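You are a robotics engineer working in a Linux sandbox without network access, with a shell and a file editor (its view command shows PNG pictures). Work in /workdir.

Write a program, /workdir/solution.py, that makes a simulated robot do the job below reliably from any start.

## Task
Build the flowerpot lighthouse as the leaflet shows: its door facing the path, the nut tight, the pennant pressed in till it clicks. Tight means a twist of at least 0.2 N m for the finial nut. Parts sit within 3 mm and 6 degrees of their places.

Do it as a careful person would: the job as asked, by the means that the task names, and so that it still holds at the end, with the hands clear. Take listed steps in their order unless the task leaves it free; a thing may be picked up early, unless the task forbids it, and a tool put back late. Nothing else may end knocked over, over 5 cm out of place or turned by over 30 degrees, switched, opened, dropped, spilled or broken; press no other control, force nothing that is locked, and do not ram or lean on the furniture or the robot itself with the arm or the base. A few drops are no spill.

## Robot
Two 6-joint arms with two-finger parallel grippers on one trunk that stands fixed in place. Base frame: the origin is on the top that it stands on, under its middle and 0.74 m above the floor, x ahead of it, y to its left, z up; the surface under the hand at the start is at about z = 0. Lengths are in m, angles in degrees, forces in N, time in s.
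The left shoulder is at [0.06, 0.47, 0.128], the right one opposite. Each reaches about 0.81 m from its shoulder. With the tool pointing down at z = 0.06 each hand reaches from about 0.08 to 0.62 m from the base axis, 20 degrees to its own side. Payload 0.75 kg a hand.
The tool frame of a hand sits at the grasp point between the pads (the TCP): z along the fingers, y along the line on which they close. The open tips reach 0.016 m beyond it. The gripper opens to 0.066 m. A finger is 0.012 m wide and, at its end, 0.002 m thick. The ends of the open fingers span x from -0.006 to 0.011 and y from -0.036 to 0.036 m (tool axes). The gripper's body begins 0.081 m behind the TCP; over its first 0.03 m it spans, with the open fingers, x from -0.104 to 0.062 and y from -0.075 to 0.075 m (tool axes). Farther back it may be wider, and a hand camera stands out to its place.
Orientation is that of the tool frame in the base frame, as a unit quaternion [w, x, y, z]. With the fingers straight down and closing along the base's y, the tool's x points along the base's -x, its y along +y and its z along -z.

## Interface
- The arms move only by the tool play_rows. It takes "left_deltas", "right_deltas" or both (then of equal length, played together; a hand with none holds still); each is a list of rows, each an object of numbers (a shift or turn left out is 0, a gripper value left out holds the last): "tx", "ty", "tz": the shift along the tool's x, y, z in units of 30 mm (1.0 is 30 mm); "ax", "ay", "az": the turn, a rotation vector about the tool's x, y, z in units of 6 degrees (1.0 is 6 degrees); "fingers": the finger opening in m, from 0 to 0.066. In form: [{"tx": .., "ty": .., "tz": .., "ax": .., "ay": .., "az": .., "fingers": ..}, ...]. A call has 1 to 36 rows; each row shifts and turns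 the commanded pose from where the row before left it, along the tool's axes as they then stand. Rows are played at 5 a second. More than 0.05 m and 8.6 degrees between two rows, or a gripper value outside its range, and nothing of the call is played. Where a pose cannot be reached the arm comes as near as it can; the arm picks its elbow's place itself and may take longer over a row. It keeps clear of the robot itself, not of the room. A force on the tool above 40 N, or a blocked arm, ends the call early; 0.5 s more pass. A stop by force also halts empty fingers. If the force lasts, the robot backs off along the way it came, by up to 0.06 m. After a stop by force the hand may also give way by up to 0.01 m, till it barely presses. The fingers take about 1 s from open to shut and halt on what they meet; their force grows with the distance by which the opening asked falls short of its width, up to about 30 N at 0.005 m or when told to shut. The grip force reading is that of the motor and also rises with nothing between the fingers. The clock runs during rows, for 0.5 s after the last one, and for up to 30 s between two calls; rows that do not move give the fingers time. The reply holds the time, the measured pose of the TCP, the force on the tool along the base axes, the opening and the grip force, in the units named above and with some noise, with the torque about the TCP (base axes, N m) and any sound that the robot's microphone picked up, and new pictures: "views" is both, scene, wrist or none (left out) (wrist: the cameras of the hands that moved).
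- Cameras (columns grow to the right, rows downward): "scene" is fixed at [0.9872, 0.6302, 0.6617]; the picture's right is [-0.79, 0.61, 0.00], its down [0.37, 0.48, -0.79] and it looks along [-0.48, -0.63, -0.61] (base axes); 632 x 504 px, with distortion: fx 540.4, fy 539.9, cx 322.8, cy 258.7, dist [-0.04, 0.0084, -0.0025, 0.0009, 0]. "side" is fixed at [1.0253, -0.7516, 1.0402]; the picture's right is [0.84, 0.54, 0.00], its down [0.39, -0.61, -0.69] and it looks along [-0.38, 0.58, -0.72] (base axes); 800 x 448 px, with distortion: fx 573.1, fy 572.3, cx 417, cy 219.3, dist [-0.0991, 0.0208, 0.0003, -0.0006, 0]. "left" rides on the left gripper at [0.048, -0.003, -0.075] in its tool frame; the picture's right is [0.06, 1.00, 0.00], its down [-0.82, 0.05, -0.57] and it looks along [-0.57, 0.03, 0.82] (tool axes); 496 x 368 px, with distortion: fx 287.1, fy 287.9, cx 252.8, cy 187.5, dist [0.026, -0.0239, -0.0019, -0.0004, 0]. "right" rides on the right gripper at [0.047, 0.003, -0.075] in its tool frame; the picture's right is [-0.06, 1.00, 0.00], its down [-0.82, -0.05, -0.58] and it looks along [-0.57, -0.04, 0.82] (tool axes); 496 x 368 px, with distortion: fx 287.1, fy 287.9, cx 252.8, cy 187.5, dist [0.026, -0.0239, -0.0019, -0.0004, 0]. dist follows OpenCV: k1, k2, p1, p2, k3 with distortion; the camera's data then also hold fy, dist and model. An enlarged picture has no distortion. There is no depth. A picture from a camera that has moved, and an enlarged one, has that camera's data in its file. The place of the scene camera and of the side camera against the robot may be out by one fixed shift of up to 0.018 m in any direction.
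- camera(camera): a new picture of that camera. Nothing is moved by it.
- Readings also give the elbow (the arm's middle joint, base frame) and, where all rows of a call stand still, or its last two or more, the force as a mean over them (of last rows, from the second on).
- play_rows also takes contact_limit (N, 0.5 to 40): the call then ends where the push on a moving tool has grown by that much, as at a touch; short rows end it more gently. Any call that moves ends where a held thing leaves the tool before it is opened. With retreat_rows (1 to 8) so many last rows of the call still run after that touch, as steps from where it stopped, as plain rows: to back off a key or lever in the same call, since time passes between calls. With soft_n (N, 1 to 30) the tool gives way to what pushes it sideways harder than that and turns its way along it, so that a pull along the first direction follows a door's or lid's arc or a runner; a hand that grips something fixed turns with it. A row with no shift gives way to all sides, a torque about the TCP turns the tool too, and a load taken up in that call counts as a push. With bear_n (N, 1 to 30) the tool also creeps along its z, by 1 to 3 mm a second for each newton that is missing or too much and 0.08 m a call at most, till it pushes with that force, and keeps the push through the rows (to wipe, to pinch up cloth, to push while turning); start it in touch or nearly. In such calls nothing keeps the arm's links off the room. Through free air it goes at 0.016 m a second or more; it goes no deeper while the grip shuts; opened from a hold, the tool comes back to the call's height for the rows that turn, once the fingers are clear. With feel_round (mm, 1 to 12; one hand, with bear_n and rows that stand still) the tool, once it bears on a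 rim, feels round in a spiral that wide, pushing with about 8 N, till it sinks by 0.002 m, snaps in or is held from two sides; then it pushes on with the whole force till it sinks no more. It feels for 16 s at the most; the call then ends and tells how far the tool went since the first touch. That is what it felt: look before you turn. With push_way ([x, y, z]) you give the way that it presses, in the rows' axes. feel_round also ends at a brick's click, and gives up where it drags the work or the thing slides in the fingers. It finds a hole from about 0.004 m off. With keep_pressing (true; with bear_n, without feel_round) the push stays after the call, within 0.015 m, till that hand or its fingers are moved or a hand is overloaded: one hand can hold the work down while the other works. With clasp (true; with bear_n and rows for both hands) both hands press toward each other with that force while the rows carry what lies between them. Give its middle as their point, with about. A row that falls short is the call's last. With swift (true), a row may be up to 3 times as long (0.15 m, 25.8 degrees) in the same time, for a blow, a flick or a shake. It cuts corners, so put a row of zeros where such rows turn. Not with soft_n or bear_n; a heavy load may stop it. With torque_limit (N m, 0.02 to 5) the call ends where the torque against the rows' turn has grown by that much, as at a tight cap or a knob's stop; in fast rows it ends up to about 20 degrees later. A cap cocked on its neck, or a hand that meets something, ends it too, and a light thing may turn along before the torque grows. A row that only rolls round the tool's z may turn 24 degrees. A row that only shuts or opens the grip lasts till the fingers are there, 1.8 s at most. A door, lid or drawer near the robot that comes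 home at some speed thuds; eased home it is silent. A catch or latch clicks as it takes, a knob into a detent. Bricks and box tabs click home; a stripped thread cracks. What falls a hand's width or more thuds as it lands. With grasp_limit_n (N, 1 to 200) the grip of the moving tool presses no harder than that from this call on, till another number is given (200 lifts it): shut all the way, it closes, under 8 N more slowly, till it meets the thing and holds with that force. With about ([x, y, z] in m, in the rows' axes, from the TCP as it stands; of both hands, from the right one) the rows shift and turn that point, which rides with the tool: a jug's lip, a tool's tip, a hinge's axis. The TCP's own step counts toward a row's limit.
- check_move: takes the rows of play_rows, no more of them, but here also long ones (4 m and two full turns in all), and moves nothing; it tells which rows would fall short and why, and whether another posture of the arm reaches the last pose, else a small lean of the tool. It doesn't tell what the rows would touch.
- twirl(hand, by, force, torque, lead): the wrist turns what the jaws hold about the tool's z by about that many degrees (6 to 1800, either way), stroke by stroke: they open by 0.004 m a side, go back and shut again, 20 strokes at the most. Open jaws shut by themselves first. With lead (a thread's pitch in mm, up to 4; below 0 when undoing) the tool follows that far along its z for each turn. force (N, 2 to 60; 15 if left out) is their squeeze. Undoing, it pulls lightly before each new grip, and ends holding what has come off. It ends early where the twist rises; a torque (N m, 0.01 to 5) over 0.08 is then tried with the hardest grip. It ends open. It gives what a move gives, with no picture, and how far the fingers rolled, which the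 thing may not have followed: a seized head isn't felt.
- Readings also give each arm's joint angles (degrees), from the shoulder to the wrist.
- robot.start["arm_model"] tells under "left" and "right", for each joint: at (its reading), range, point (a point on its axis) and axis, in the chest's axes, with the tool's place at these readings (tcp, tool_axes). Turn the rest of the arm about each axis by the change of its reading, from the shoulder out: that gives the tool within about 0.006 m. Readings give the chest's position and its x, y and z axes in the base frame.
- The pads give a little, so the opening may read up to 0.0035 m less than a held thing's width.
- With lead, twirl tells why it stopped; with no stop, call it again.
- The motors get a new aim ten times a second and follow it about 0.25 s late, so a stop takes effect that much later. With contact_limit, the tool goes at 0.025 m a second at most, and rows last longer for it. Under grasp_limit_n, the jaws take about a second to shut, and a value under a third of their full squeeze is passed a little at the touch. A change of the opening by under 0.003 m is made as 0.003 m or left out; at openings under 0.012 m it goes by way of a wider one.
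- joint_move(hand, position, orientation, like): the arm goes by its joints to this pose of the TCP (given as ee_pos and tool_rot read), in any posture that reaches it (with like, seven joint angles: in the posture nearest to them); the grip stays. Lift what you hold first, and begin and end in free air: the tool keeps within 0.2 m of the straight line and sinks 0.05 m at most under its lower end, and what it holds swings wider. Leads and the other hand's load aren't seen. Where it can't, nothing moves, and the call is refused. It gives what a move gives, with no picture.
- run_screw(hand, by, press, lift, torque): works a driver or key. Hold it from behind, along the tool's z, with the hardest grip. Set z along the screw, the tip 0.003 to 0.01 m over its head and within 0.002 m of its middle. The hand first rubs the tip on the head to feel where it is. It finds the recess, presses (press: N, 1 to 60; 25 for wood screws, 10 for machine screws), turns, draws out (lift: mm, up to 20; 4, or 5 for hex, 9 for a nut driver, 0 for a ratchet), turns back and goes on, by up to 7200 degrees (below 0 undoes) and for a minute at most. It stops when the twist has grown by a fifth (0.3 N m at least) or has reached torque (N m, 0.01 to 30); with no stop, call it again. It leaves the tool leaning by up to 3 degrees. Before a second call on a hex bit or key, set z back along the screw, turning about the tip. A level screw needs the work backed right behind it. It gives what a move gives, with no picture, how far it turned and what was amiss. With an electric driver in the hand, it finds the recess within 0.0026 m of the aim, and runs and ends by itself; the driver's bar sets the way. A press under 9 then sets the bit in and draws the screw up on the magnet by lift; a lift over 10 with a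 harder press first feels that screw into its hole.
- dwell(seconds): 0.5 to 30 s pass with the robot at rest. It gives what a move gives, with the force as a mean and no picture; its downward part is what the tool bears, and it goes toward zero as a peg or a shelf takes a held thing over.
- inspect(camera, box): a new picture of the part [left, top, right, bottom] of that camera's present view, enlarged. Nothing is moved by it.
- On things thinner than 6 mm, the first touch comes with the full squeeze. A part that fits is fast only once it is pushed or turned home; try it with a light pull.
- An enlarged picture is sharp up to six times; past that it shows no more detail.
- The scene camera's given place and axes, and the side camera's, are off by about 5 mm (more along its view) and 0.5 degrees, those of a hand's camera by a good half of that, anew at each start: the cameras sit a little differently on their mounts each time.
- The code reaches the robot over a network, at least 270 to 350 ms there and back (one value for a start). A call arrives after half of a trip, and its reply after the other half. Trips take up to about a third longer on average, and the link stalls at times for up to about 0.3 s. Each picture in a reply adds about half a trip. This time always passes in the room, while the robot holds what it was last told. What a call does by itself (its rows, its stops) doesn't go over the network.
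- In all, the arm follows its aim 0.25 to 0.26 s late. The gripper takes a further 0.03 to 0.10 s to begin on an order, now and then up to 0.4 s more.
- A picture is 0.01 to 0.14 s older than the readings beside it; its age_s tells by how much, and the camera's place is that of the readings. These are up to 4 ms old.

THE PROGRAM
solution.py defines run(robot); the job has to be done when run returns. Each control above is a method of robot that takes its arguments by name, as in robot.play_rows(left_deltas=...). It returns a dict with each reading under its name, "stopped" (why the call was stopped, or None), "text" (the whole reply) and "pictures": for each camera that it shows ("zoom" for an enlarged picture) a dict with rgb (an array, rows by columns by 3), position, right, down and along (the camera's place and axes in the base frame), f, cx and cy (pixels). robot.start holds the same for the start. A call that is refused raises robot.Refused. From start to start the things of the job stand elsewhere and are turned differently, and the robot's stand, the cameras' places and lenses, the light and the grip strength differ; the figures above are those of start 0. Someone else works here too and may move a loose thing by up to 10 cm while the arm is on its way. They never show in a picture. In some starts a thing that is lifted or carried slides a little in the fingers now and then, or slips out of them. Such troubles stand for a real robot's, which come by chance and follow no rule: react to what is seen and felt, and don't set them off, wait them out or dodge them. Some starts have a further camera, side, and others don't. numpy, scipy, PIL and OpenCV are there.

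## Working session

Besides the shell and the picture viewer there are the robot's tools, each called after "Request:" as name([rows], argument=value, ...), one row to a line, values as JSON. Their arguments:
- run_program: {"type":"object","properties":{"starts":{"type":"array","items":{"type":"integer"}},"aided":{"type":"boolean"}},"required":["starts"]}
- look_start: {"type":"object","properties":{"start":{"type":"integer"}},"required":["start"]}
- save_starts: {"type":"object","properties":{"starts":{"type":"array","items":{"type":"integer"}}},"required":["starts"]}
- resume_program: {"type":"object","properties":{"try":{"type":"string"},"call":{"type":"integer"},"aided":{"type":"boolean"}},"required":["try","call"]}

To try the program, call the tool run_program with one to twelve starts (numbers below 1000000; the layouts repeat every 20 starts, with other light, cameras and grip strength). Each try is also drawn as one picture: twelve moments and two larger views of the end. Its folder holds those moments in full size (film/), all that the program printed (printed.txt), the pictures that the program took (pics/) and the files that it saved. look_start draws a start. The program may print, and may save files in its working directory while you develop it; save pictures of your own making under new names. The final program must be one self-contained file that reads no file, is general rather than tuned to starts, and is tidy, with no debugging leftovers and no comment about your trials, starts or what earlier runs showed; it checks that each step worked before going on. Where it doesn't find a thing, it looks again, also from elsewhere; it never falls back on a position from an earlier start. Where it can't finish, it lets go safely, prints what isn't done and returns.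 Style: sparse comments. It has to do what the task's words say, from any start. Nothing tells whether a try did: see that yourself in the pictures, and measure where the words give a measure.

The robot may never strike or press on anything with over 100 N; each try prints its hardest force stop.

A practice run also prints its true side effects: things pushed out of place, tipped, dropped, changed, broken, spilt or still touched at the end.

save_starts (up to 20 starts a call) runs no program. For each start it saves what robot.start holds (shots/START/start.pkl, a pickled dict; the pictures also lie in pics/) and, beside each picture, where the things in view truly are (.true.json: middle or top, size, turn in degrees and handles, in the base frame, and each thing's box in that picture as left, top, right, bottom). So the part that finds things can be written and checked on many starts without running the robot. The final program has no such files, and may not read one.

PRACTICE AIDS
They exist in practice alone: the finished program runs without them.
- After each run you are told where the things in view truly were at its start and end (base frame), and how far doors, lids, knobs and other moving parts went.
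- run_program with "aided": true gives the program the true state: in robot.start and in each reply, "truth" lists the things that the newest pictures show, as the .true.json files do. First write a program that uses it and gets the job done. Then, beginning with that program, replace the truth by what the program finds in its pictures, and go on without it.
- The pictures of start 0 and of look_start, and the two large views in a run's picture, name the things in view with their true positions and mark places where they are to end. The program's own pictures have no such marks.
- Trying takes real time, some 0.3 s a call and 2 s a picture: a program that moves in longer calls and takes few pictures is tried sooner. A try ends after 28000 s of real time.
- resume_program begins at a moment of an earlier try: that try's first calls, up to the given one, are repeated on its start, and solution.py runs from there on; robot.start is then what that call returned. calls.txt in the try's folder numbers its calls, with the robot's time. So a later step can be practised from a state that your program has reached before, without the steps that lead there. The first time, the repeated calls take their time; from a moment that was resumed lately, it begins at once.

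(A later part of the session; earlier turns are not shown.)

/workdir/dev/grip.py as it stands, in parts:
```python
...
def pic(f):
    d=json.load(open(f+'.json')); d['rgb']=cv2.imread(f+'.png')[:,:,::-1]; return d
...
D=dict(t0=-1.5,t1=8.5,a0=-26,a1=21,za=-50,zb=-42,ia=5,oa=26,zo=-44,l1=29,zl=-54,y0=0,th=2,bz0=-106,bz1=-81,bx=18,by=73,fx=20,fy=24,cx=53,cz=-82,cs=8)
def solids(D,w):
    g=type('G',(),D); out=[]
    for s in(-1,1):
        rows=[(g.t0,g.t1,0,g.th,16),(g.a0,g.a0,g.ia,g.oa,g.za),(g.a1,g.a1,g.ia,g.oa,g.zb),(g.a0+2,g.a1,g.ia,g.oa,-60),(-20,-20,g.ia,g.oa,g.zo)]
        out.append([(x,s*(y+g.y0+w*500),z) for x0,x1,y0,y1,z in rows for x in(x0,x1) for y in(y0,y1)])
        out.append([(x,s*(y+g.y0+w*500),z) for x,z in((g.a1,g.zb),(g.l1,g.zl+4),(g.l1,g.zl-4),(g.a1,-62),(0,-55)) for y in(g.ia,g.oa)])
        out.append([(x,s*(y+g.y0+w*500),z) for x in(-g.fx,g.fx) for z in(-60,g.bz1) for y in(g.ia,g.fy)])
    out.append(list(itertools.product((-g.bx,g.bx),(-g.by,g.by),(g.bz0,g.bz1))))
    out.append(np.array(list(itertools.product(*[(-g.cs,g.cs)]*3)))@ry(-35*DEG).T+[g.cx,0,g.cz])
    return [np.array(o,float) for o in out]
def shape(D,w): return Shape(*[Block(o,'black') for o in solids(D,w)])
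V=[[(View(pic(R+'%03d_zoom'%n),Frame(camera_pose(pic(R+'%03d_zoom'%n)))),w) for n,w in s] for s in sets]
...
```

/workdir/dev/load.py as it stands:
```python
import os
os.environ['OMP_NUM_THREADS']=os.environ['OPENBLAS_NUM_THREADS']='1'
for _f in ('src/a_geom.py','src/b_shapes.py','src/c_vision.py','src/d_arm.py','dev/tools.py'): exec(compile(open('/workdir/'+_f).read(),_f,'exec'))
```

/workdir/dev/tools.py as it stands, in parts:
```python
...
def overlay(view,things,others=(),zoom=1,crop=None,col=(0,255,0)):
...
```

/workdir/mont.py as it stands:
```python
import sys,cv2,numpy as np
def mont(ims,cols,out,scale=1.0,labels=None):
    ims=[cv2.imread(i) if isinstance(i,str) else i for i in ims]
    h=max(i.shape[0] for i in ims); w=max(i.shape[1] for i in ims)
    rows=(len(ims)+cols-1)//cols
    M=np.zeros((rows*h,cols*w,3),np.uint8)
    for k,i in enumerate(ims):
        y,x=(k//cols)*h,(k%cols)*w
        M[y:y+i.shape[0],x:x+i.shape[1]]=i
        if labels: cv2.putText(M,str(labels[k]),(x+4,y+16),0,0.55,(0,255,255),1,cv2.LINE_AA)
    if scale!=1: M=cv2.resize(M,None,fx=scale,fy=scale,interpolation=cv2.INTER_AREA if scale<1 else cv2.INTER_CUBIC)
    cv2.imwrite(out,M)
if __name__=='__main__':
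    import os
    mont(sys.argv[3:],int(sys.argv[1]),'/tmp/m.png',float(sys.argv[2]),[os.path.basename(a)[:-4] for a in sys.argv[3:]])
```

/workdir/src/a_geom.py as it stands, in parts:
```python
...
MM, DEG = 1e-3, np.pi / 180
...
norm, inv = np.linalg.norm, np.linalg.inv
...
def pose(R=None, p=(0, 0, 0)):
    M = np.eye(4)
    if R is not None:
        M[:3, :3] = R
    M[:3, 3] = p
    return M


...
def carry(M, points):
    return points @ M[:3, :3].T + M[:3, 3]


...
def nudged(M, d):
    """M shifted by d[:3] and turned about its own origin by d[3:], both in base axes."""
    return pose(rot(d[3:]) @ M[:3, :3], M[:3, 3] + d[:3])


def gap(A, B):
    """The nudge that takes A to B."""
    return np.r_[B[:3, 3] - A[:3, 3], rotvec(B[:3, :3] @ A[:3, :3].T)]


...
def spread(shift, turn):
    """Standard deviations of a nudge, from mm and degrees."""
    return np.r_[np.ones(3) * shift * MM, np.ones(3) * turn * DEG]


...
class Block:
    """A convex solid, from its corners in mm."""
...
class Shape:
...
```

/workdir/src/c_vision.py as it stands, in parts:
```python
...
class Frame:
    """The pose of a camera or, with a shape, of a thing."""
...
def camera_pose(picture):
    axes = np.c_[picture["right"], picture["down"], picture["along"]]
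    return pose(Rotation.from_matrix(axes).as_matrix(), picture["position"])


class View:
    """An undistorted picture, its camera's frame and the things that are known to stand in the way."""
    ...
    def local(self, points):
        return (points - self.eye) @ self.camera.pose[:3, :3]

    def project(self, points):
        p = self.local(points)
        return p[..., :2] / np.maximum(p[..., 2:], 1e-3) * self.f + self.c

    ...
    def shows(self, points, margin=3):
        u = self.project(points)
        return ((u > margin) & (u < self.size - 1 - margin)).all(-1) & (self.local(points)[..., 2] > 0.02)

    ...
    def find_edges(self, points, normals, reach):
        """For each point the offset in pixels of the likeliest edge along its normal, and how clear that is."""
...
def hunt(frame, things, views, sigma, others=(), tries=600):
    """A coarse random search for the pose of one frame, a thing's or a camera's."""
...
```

View /tmp/m.png

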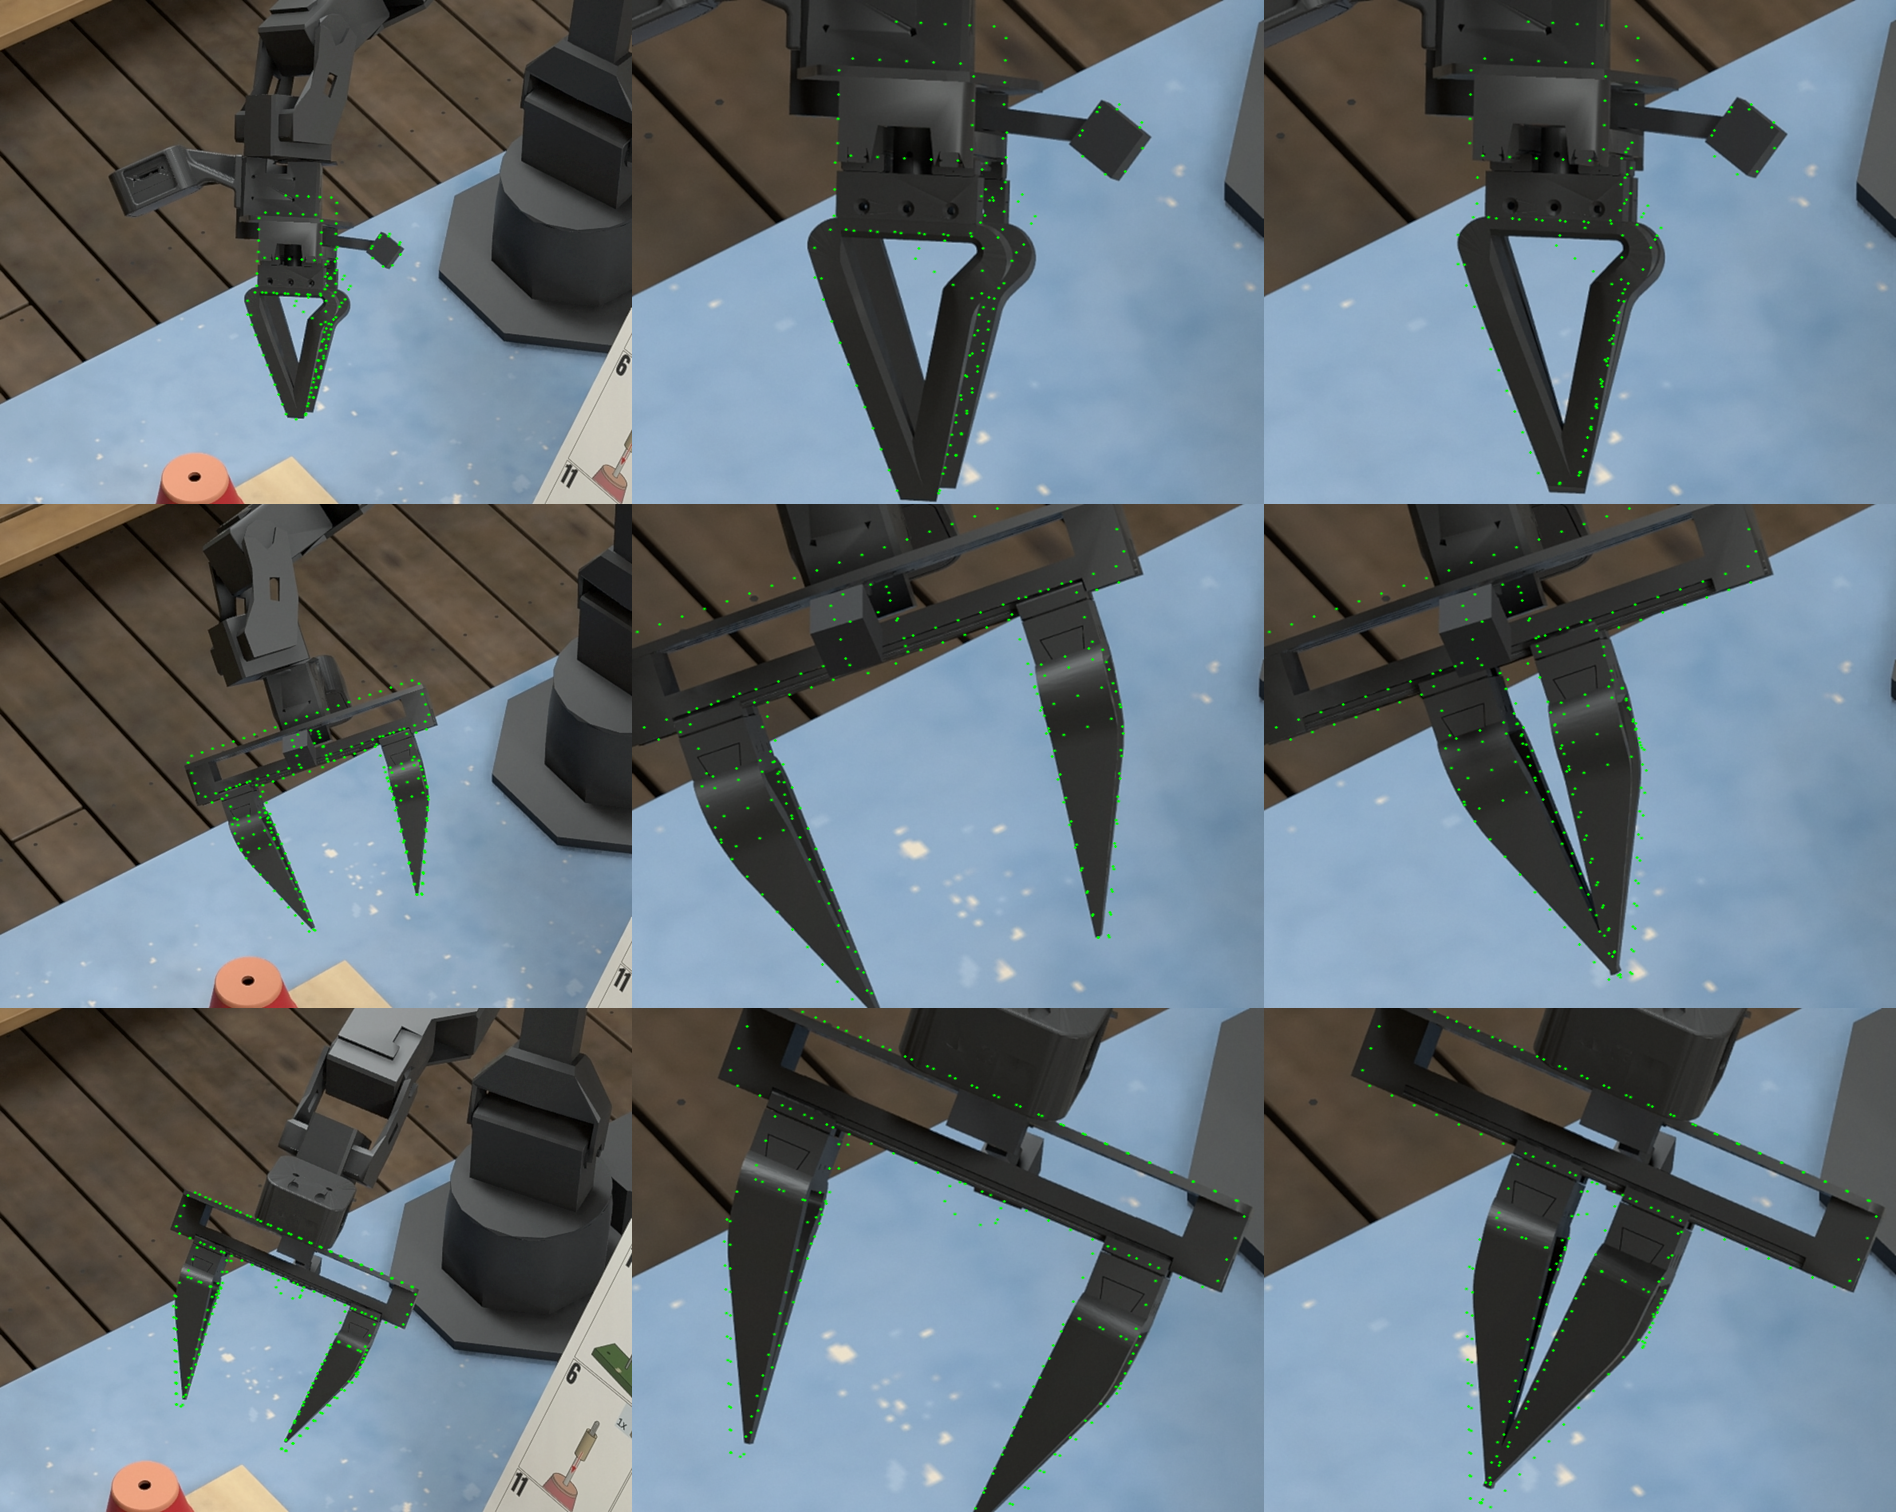

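```bash
cd /workdir; cat > dev/grip2.py <<'E'
exec(open('/workdir/dev/grip.py').read().split("if __name__")[0])
Ms=pickle.load(open('/tmp/Ms.pkl','rb'))
D|=dict(y0=-1.2,by=75,cz=-84,bz0=-104,bz1=-79,t0=-2,t1=8,cs=8.3)
mount=pose(Rotation.from_matrix(np.c_[[-0.06,1,0],[-.82,-.05,-.58],[-.57,-.04,.82]]).as_matrix(),[.047,.003,-.075])
L=pickle.load(open('runs/006_start1/log.pkl','rb'))
W=[(View(pic(R+'%03d_right'%n),Frame(np.eye(4))),w) for n,w in((7,.066),(10,.02),(15,0),(21,.066),(24,.02),(29,0),(35,.066),(38,.02),(43,0))]
V.append(W); Ms.append(inv(mount)); M0=[M.copy() for M in Ms]
t=Frame(Ms[3],Shape(*[Block(o,'b') for o in solids(D,.066)[:6]])); vs=[v for v,w in W if w>.06]; hunt(t,[t],vs,spread(2,1.5)); Ms[3]=t.pose
keys=[k for k in D if k not in('zo',)]; D0=dict(D)
for reach in(7,6,5,4,3,3,2,2):
    items=[]
    for k,vs in enumerate(V):
        for v,w in vs:
            S=solids(D,w); S=S[:6] if k==3 else S
            ok=[v.local(carry(Ms[k],s*MM))[:,2].min()>0.004 for s in S]
            U=[v.project(carry(Ms[k],s*MM)) for s in S]; H=[ConvexHull(u) if o else None for u,o in zip(U,ok)]
            for a,(s,u,h) in enumerate(zip(S,U,H)):
                if h is None: continue
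                for (i,j),e in zip(h.simplices,h.equations):
                    n=int(min(norm(u[i]-u[j]),600)/12)
                    if not n: continue
                    f=(np.arange(n)+.5)/n; P=carry(Ms[k],(s[i]+f[:,None]*(s[j]-s[i]))*MM); px=v.project(P); keep=v.shows(P,8)
                    for b,g in enumerate(H):
                        if b!=a and g is not None: keep&=(px@g.equations[:,:2].T+g.equations[:,2]).max(1)>1
                    if keep.any():
                        N=np.tile(e[:2],(keep.sum(),1)); off,cl=v.find_edges(P[keep],N,reach)
                        items.append((k,v,w,a,i,j,f[keep],e[:2],px[keep]@e[:2]+off,cl))
    def unpack(x): return D|{k:D[k]+d for k,d in zip(keys,x)},[nudged(M,x[len(keys)+6*k:][:6]*spread(1,1)) for k,M in enumerate(Ms)]
    def res(x):
        d,ms=unpack(x); SS={w:solids(d,w) for w in(.066,.02,0)}; r=[]
        for k,v,w,a,i,j,f,n,tg,cl in items:
            s=SS[w][a]; r.append((v.project(carry(ms[k],(s[i]+f[:,None]*(s[j]-s[i]))*MM))@n-tg)*cl)
        return np.concatenate(r+[[(d[k]-D0[k])/1 for k in keys],[(d['bz1']+81)*3,(d['t0']+d['t1']-6.4)*3],*[gap(a,b)/spread(4,2) for a,b in zip(M0,ms)]])
    x=least_squares(res,np.zeros(len(keys)+24),loss='cauchy',f_scale=reach/3,max_nfev=6,diff_step=None).x; D,Ms=unpack(x)
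print({k:round(float(v),1) for k,v in D.items()}); print('mount',gap(mount,inv(Ms[3]))/spread(1,1))
ims=[overlay(v,[Frame(M,shape(D,w))]) for M,vs in zip(Ms[:3],V) for v,w in (vs[1],vs[3])]+[overlay(v,[Frame(Ms[3],Shape(*[Block(o,'b') for o in solids(D,w)[:6]]))],zoom=1.27) for v,w in W[3:6]]
mont([cv2.resize(i,(632,504)) for i in ims],3,'/tmp/m.png')
E
python3 dev/grip2.py
```

```text
{'t0': -0.3, 't1': 9.9, 'a0': -26.3, 'a1': 20.0, 'za': -54.7, 'zb': -40.6, 'ia': 6.3, 'oa': 26.5, 'zo': -44.0, 'l1': 30.8, 'zl': -58.7, 'y0': 0.1, 'th': -0.6, 'bz0': -100.1, 'bz1': -78.2, 'bx': 16.3, 'by': 75.5, 'fx': 18.0, 'fy': 24.0, 'cx': 51.6, 'cz': -82.4, 'cs': 8.2}
mount [ 3.94  3.63 -3.71 -0.68  0.71 -0.3 ]
```

View /tmp/m.png

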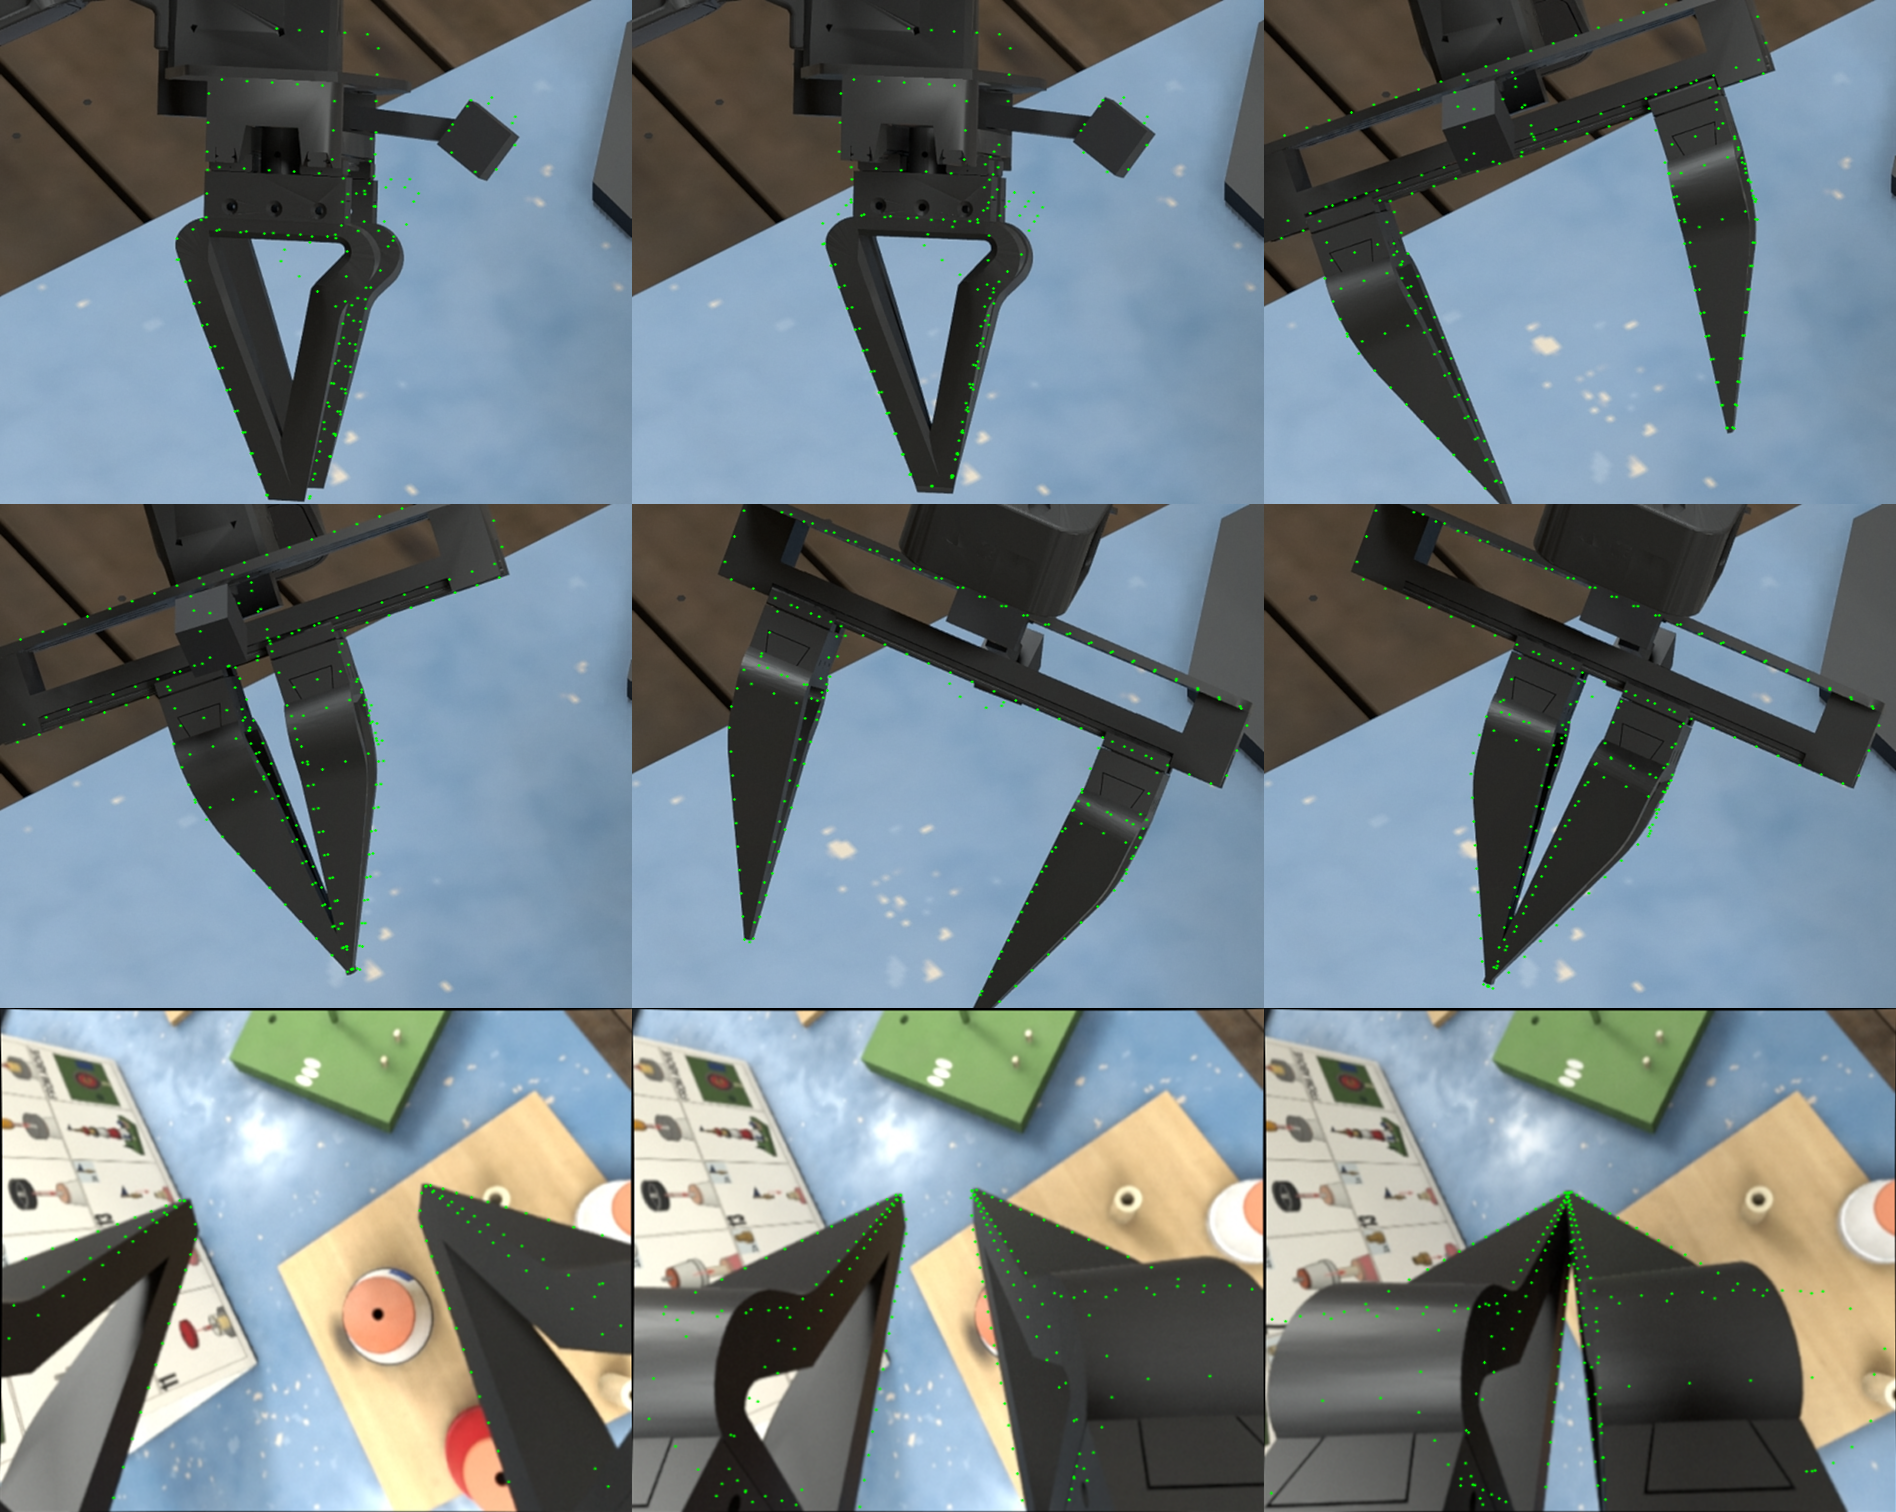

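```bash
cd /workdir; python3 - <<'E'
s=open('dev/grip.py').read()
s=s.replace("g=type('G',(),D); out=[]","g=type('G',(),D); out=[]; w=w or g.w0/1000")
s=s.replace("(g.a1,g.zb),(g.l1,g.zl+4),(g.l1,g.zl-4),(g.a1,-62),(0,-55)) for y in(g.ia,g.oa)]","[(g.a1,g.zb),(0,-55)]+[(g.l1-g.lr+g.lr*np.cos(a),g.zl+g.lr*np.sin(a)) for a in np.array([55,20,-20,-60,-90])*DEG]) for y in(g.ia,g.ol)]").replace("for x,z in([(g.a1","for x,z in([(g.a1")
s=s.replace("(g.a0+2,g.a1,g.ia,g.oa,-60),(-20,-20,g.ia,g.oa,g.zo)]","(g.a0+2,g.a1,g.ia,g.ol,-60)]").replace("(g.a0,g.a0,g.ia,g.oa,g.za)","(g.a0,g.a0,g.ia,g.ol,g.za),(g.a2,g.a2,g.oa,g.oa,g.zo)").replace("(g.a1,g.a1,g.ia,g.oa,g.zb)","(g.a1,g.a1,g.ia-.8,g.oa,g.zb)")
s=s.replace("cs=8)","cs=8,w0=-2.4,lr=9,ol=26,a2=-21)")
open('dev/grip.py','w').write(s)
s=open('dev/grip2.py').read()
s=s.replace("D|=dict(y0=-1.2,by=75,cz=-84,bz0=-104,bz1=-79,t0=-2,t1=8,cs=8.3)","D|=dict(y0=-.5,by=75,cz=-82,bz0=-102,bz1=-79,t0=-1.5,t1=8.5,cs=8.3,th=1.5,za=-52,l1=29.5,zl=-51,zb=-39,a1=20,zo=-39,ia=6)")
s=s.replace("(d['bz1']+81)*3,(d['t0']+d['t1']-6.4)*3","(d['bz1']+80)*3,(d['t0']+d['t1']-6.8)*20,(d['th']-1.5)*5")
open('dev/grip2.py','w').write(s)
E
python3 dev/grip2.py
```

```text
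{'t0': -1.4, 't1': 8.2, 'a0': -26.7, 'a1': 19.0, 'za': -56.6, 'zb': -36.2, 'ia': 7.2, 'oa': 24.3, 'zo': -39.0, 'l1': 31.0, 'zl': -54.5, 'y0': 0.0, 'th': 0.3, 'bz0': -101.8, 'bz1': -78.3, 'bx': 16.7, 'by': 75.9, 'fx': 18.1, 'fy': 24.5, 'cx': 52.5, 'cz': -83.7, 'cs': 8.5, 'w0': -1.9, 'lr': 10.6, 'ol': 26.5, 'a2': -20.7}
mount [ 5.54  4.32 -5.83 -0.43 -0.59 -0.14]
```

View /tmp/m.png

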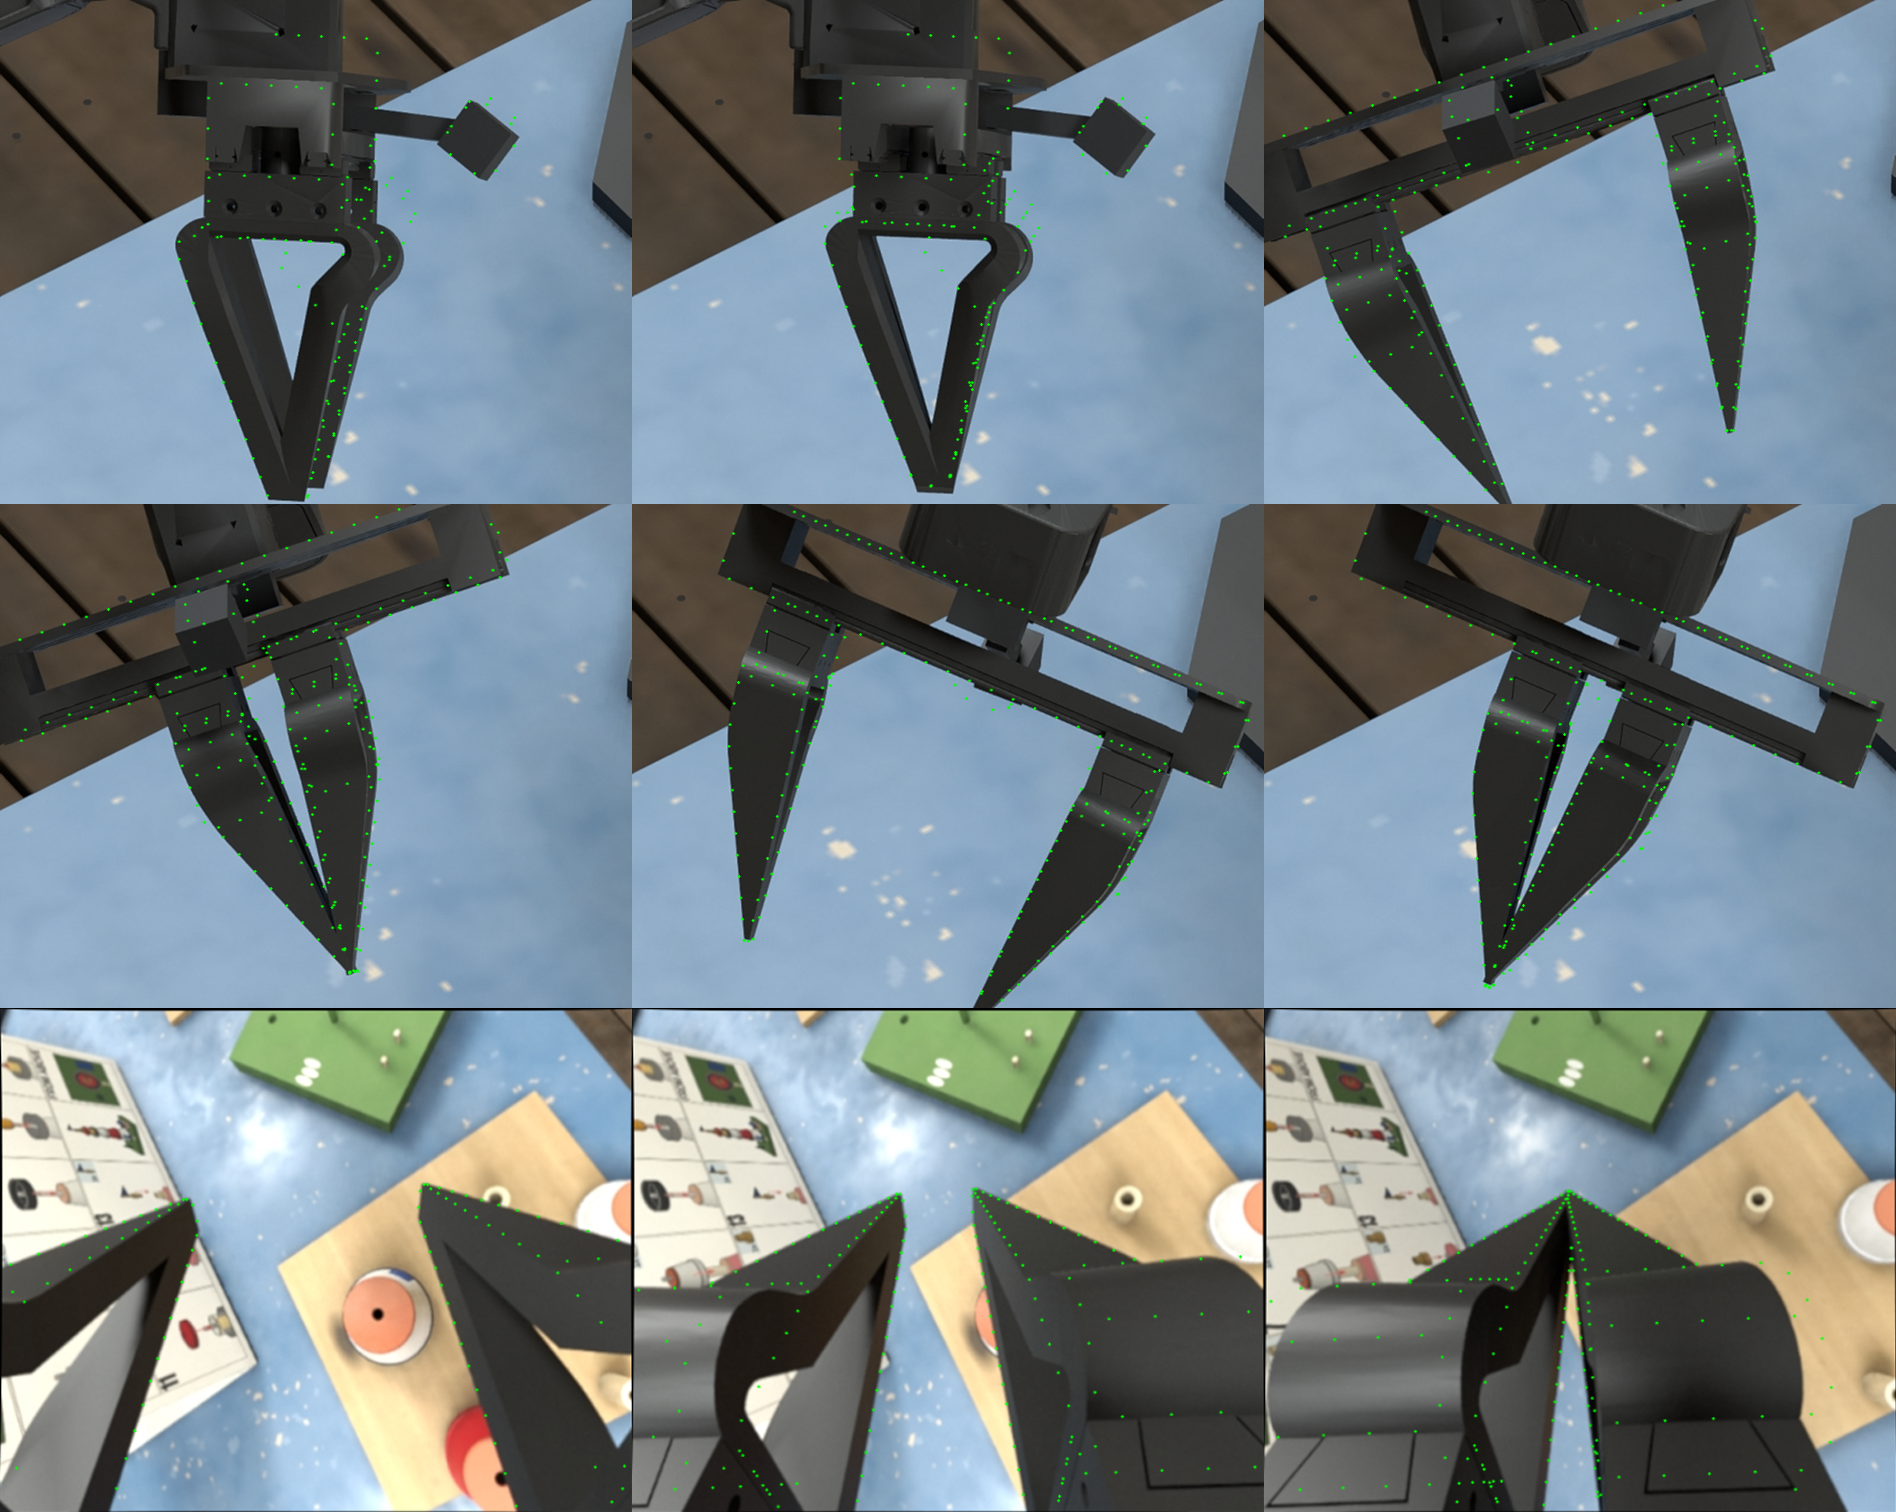

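```bash
cd /workdir; cat > /tmp/a.py <<'E'
exec(open('/workdir/dev/load.py').read())
from dev import kin0
for s in range(0,20,3):
    S=pickle.load(open(f'shots/{s}/start.pkl','rb'))
    for h in('left','right'):
        M=kin0.pose(S,h); C=camera_pose(S['pictures'][h]); m=inv(M)@C
        print(s,h[0],m[:3,3]*1000,m[:3,2],'fk',(gap(kin0.fk(h,kin0.qs(S,h)),M)/spread(1,1)).round(1),S['pictures'][h]['f'],S['pictures'][h]['rgb'].shape[:2])
print(S.keys()); print({k:v for k,v in S['pictures']['left'].items() if k!='rgb'}); print(str(S['arm_model']['left'])[:900])
print(json.load(open(glob.glob('shots/0/pics/*scene*.true.json')[0]))if 0 else open(glob.glob('shots/0/pics/*scene*.true.json')[0]).read()[:700])
E
python3 /tmp/a.py
```

```text
0 l [ 47.15  -3.36 -76.21] [-0.57  0.03  0.82] fk [-0.1 -0.4 -0.3 -0.   0.  -0. ] 287.1 (368, 496)
0 r [ 48.01   1.55 -76.76] [-0.57 -0.04  0.82] fk [ 0.3 -0.3  0.4  0.  -0.  -0. ] 287.1 (368, 496)
3 l [ 47.49  -2.29 -76.14] [-0.57  0.04  0.82] fk [-0.4 -0.   0.2 -0.1  0.1  0.1] 287.1 (368, 496)
3 r [ 46.5    2.95 -76.7 ] [-0.57 -0.03  0.82] fk [ 0.5 -0.   0.3 -0.  -0.1 -0.1] 287.1 (368, 496)
6 l [ 48.    -3.32 -75.89] [-0.57  0.03  0.82] fk [ 0.1 -0.   0.2  0.   0.  -0. ] 287.1 (368, 496)
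6 r [ 48.44   3.3  -76.3 ] [-0.57 -0.03  0.82] fk [ 0.3 -0.2  0.7  0.  -0.1 -0.2] 287.1 (368, 496)
9 l [ 47.94  -3.26 -75.91] [-0.57  0.03  0.82] fk [ 0.3  0.1  0.4  0.  -0.  -0.1] 287.1 (368, 496)
9 r [ 48.55   3.11 -76.48] [-0.57 -0.03  0.82] fk [-0.1 -0.1  0.6 -0.   0.   0.1] 287.1 (368, 496)
12 l [ 47.84  -3.09 -76.11] [-0.57  0.03  0.82] fk [ 0.3 -0.2  0.4  0.  -0.2  0. ] 287.1 (368, 496)
12 r [ 48.45   3.1  -76.3 ] [-0.57 -0.03  0.82] fk [-0.   0.2  0.6 -0.  -0.1 -0. ] 287.1 (368, 496)
15 l [ 48.04  -2.76 -76.09] [-0.57  0.04  0.82] fk [-0.1 -0.1  0.1  0.  -0.  -0.1] 287.1 (368, 496)
15 r [ 49.69   3.88 -75.68] [-0.57 -0.03  0.82] fk [-0.3  0.2  0.9  0.  -0.1  0. ] 287.1 (368, 496)
18 l [ 47.6   -2.17 -75.88] [-0.57  0.04  0.82] fk [ 0.  -0.1  0.5  0.  -0.1 -0. ] 287.1 (368, 496)
18 r [ 46.83   3.78 -76.33] [-0.57 -0.03  0.82] fk [ 0.4 -0.3  0.  -0.  -0.  -0.1] 287.1 (368, 496)
dict_keys(['stopped', 'text', 'clock', 'left_ee_pos', 'left_tool_rot', 'left_ft_force', 'left_moment', 'left_opening', 'left_gripper_force', 'left_joint angles', 'left_elbow', 'right_ee_pos', 'right_tool_rot', 'right_ft_force', 'right_moment', 'right_opening', 'right_gripper_force', 'right_joint angles', 'right_elbow', 'chest position', 'chest axes', 'pictures', 'arm_model'])
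{'position': array([0.26, 0.18, 0.36]), 'right': array([-0.06,  1.  ,  0.02]), 'down': array([0.82, 0.04, 0.57]), 'along': array([ 0.56,  0.05, -0.82]), 'f': 287.1, 'cx': 252.8, 'cy': 187.5, 'fy': 287.9, 'dist': array([ 0.03, -0.02, -0.  , -0.  ,  0.  ]), 'model': 'radial', 'age_s': 0.052}
{'at': [49.72, 5.47, 0.0, 72.71, 0.01, 103.0, 49.51], 'range': [[-175.0, 175.0], [-104.0, 70.0], [0.0, 0.0], [2.0, 178.0], [-175.0, 175.0], [-105.0, 126.0], [-175.0, 175.0]], 'point': [[0.06, 0.47, -0.048], [0.06, 0.47, 0.0], [0.06, 0.47, 0.0], [0.1168, 0.403, 0.293], [0.2434, 0.2536, 0.334], [0.3066, 0.1789, 0.3544], [0.3052, 0.1806, 0.2497]], 'axis': [[0.0, 0.0, -1.0], [0.7629, 0.6465, 0.0], [0.0, 0.0, 0.0], [0.7629, 0.6465, 0.0], [-0.6328, 0.7468, -0.2048], [0.763, 0.6464, -0.0002], [0.0135, -0.0157, 0.9998]], 'slides': [False, False, False, False, False, False, False], 'tcp': [0.304, 0.1821, 0.1547], 'tool_axes': [[-0.9999, 0.0029, 0.0128], [0.0031, 0.9999, 0.0156], [-0.0128, 0.0156, -0.9998]]}
{"time_s": 0.0, "things": [{"name": "lighthouse base", "centre": [0.569, -0.017, 0.116], "size": [0.2, 0.144, 0.231], "yaw": -70.0, "tilt": 0, "foot_top_z": [0.0, 0.231], "box": [223, 171, 357, 323]}, {"name": "large tower pot", "centre": [0.428, -0.25, 0.04], "size": [0.08, 0.078, 0.062], "yaw": 90.0, "tilt": 0, "foot_top_z": [0.009, 0.071], "box": [265, 171, 301, 211]}, {"name": "medium tower pot", "centre": [0.531, -0.262, 0.036], "size": [0.07, 0.068, 0.054], "yaw": 8.0, "tilt": 0, "foot_top_z": [0.009, 0.063], "box": [225, 187, 257, 223]}, {"name": "small tower pot", "centre": [0.548, -0.362, 0.032], "size": [0.06, 0.058, 0.046], "yaw": -71.0, "tilt": 0, "foot_top_z": [0.009, 0.055], "b
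```

Request:
save_starts(starts=[20,41,62,83,104,125,146,167,188,209,1230,2251,3272,4293,5314,6335,7356,8377,9398,10419])

```text
shots/20: start.pkl, pics/000_scene.true.json, pics/000_right.true.json, pics/000_left.true.json, pics/000_side.true.json
shots/41: start.pkl, pics/000_scene.true.json, pics/000_right.true.json, pics/000_left.true.json, pics/000_side.true.json
shots/62: start.pkl, pics/000_scene.true.json, pics/000_right.true.json, pics/000_left.true.json, pics/000_side.true.json
shots/83: start.pkl, pics/000_scene.true.json, pics/000_right.true.json, pics/000_left.true.json, pics/000_side.true.json
shots/104: start.pkl, pics/000_scene.true.json, pics/000_right.true.json, pics/000_left.true.json, pics/000_side.true.json
shots/125: start.pkl, pics/000_scene.true.json, pics/000_right.true.json, pics/000_left.true.json, pics/000_side.true.json
shots/146: start.pkl, pics/000_scene.true.json, pics/000_right.true.json, pics/000_left.true.json, pics/000_side.true.json
shots/167: start.pkl, pics/000_scene.true.json, pics/000_right.true.json, pics/000_left.true.json, pics/000_side.true.json
shots/188: start.pkl, pics/000_scene.true.json, pics/000_right.true.json, pics/000_left.true.json, pics/000_side.true.json
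shots/209: start.pkl, pics/000_scene.true.json, pics/000_right.true.json, pics/000_left.true.json, pics/000_side.true.json
shots/1230: start.pkl, pics/000_scene.true.json, pics/000_right.true.json, pics/000_left.true.json, pics/000_side.true.json
shots/2251: start.pkl, pics/000_scene.true.json, pics/000_right.true.json, pics/000_left.true.json, pics/000_side.true.json
shots/3272: start.pkl, pics/000_scene.true.json, pics/000_right.true.json, pics/000_left.true.json, pics/000_side.true.json
shots/4293: start.pkl, pics/000_scene.true.json, pics/000_right.true.json, pics/000_left.true.json, pics/000_side.true.json
shots/5314: start.pkl, pics/000_scene.true.json, pics/000_right.true.json, pics/000_left.true.json, pics/000_side.true.json
shots/6335: start.pkl, pics/000_scene.true.json, pics/000_right.true.json, pics/000_left.true.json, pics/000_side.true.json
shots/7356: start.pkl, pics/000_scene.true.json, pics/000_right.true.json, pics/000_left.true.json, pics/000_side.true.json
shots/8377: start.pkl, pics/000_scene.true.json, pics/000_right.true.json, pics/000_left.true.json, pics/000_side.true.json
shots/9398: start.pkl, pics/000_scene.true.json, pics/000_right.true.json, pics/000_left.true.json, pics/000_side.true.json
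shots/10419: start.pkl, pics/000_scene.true.json, pics/000_right.true.json, pics/000_left.true.json, pics/000_side.true.json
```

```bash
cd /workdir; cat > /tmp/a.py <<'E'
exec(open('/workdir/dev/load.py').read())
from dev import kin0
for s in (0,20,3,83,19,10419):
    S=pickle.load(open(f'shots/{s}/start.pkl','rb'))
    P=S['pictures']; print(s,P['left']['position'].tolist(),P['left']['along'].tolist(),S['left_ee_pos'],'| scene',P['scene']['position'],P['scene']['f'],P['scene']['rgb'].shape,'side',P['side']['position'],P['side']['f'])
L=pickle.load(open('runs/005_start8/log.pkl','rb'))
for i,(m,k,r) in enumerate(L[:70]):
    if 'left_ee_pos' in r: last=r
    if m=='camera':
        C=camera_pose(r['pictures']['left']); M=kin0.pose(last,'left'); m=inv(M)@C; print(m[:3,3]*1000,m[:3,2]*100,r['pictures']['left']['position'].tolist(), (kin0.fk('left',kin0.qs(last,'left'))[:3,3]-M[:3,3])*1000)
E
python3 /tmp/a.py; python3 mont.py 4 0.75 $(for s in 20 41 62 83 104 125 146 167 188 209 1230 2251; do echo shots/$s/pics/000_scene.png; done)
```

```text
0 [0.266, 0.1626, 0.3519] [0.5634, 0.0447, -0.8249] [0.3121, 0.1669, 0.2751] | scene [0.99 0.63 0.66] 540.4 (504, 632, 3) side [ 1.03 -0.75  1.04] 573.1
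20 [0.2502, 0.1901, 0.3558] [0.5629, 0.0455, -0.8253] [0.2967, 0.1936, 0.2793] | scene [ 1.17 -0.45  0.63] 547.2 (504, 632, 3) side [1.01 0.63 0.63] 510.4
3 [0.2885, 0.7065, 0.2867] [0.5556, 0.0227, -0.8311] [0.3343, 0.7076, 0.2095] | scene [ 0.81 -0.57  1.  ] 479.9 (504, 632, 3) side [0.98 1.21 0.95] 573.1
83 [0.2723, 0.1459, 0.2955] [0.5625, 0.0478, -0.8254] [0.3196, 0.15, 0.2189] | scene [ 1.18 -0.79  0.66] 487.5 (504, 632, 3) side [0.83 0.63 0.66] 454.9
19 [0.292, 0.0961, 0.2951] [0.5639, 0.0434, -0.8247] [0.3381, 0.0996, 0.2184] | scene [0.93 0.45 0.83] 508.9 (504, 632, 3) side [ 0.95 -0.56  0.89] 434.7
10419 [0.2857, 0.7096, 0.2876] [0.5564, 0.0232, -0.8306] [0.3311, 0.7109, 0.2104] | scene [1.2  0.76 1.33] 656.4 (504, 632, 3) side [ 0.98 -0.71  1.33] 573.1
[ 47.06  -3.84 -76.01] [-57.17   3.44  81.98] [0.3726, 0.2529, 0.2282] [-0.2  -0.2  -0.33]
[ 47.54  -3.4  -76.  ] [-57.53   3.55  81.72] [0.4368, 0.3804, 0.3317] [-0.01  0.28 -0.38]
[ 47.16  -3.47 -76.28] [-57.27   3.48  81.9 ] [0.418, 0.168, 0.2747] [ 0.44  0.32 -0.7 ]
[ 47.22  -3.54 -76.  ] [-57.35   3.36  81.85] [0.468, 0.3535, 0.1949] [-0.23 -0.26 -0.3 ]
[ 47.76  -3.32 -76.24] [-57.34   3.26  81.86] [0.326, 0.2885, 0.3005] [-0.08 -0.01 -0.21]
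[ 47.21  -3.5  -76.04] [-57.32   3.43  81.87] [0.3442, 0.2436, 0.2217] [ 0.34 -0.04  0.  ]
[ 47.19  -3.18 -76.25] [-57.48   3.32  81.76] [0.3424, 0.2169, 0.2552] [ 0.68  0.11 -0.25]
[ 47.07  -3.46 -76.14] [-57.33   3.35  81.87] [0.4857, 0.3094, 0.2553] [-0.2  -0.06  0.39]
[ 47.1   -3.64 -75.81] [-57.28   3.4   81.9 ] [0.3822, 0.2862, 0.1997] [-0.19 -0.57 -0.63]
[ 47.82  -3.73 -75.71] [-57.48   3.45  81.76] [0.3325, 0.1931, 0.3067] [-0.18 -0.03 -0.84]
[ 47.33  -3.47 -76.48] [-57.3    3.54  81.88] [0.4347, 0.3093, 0.2588] [-0.27  0.34  0.04]
```

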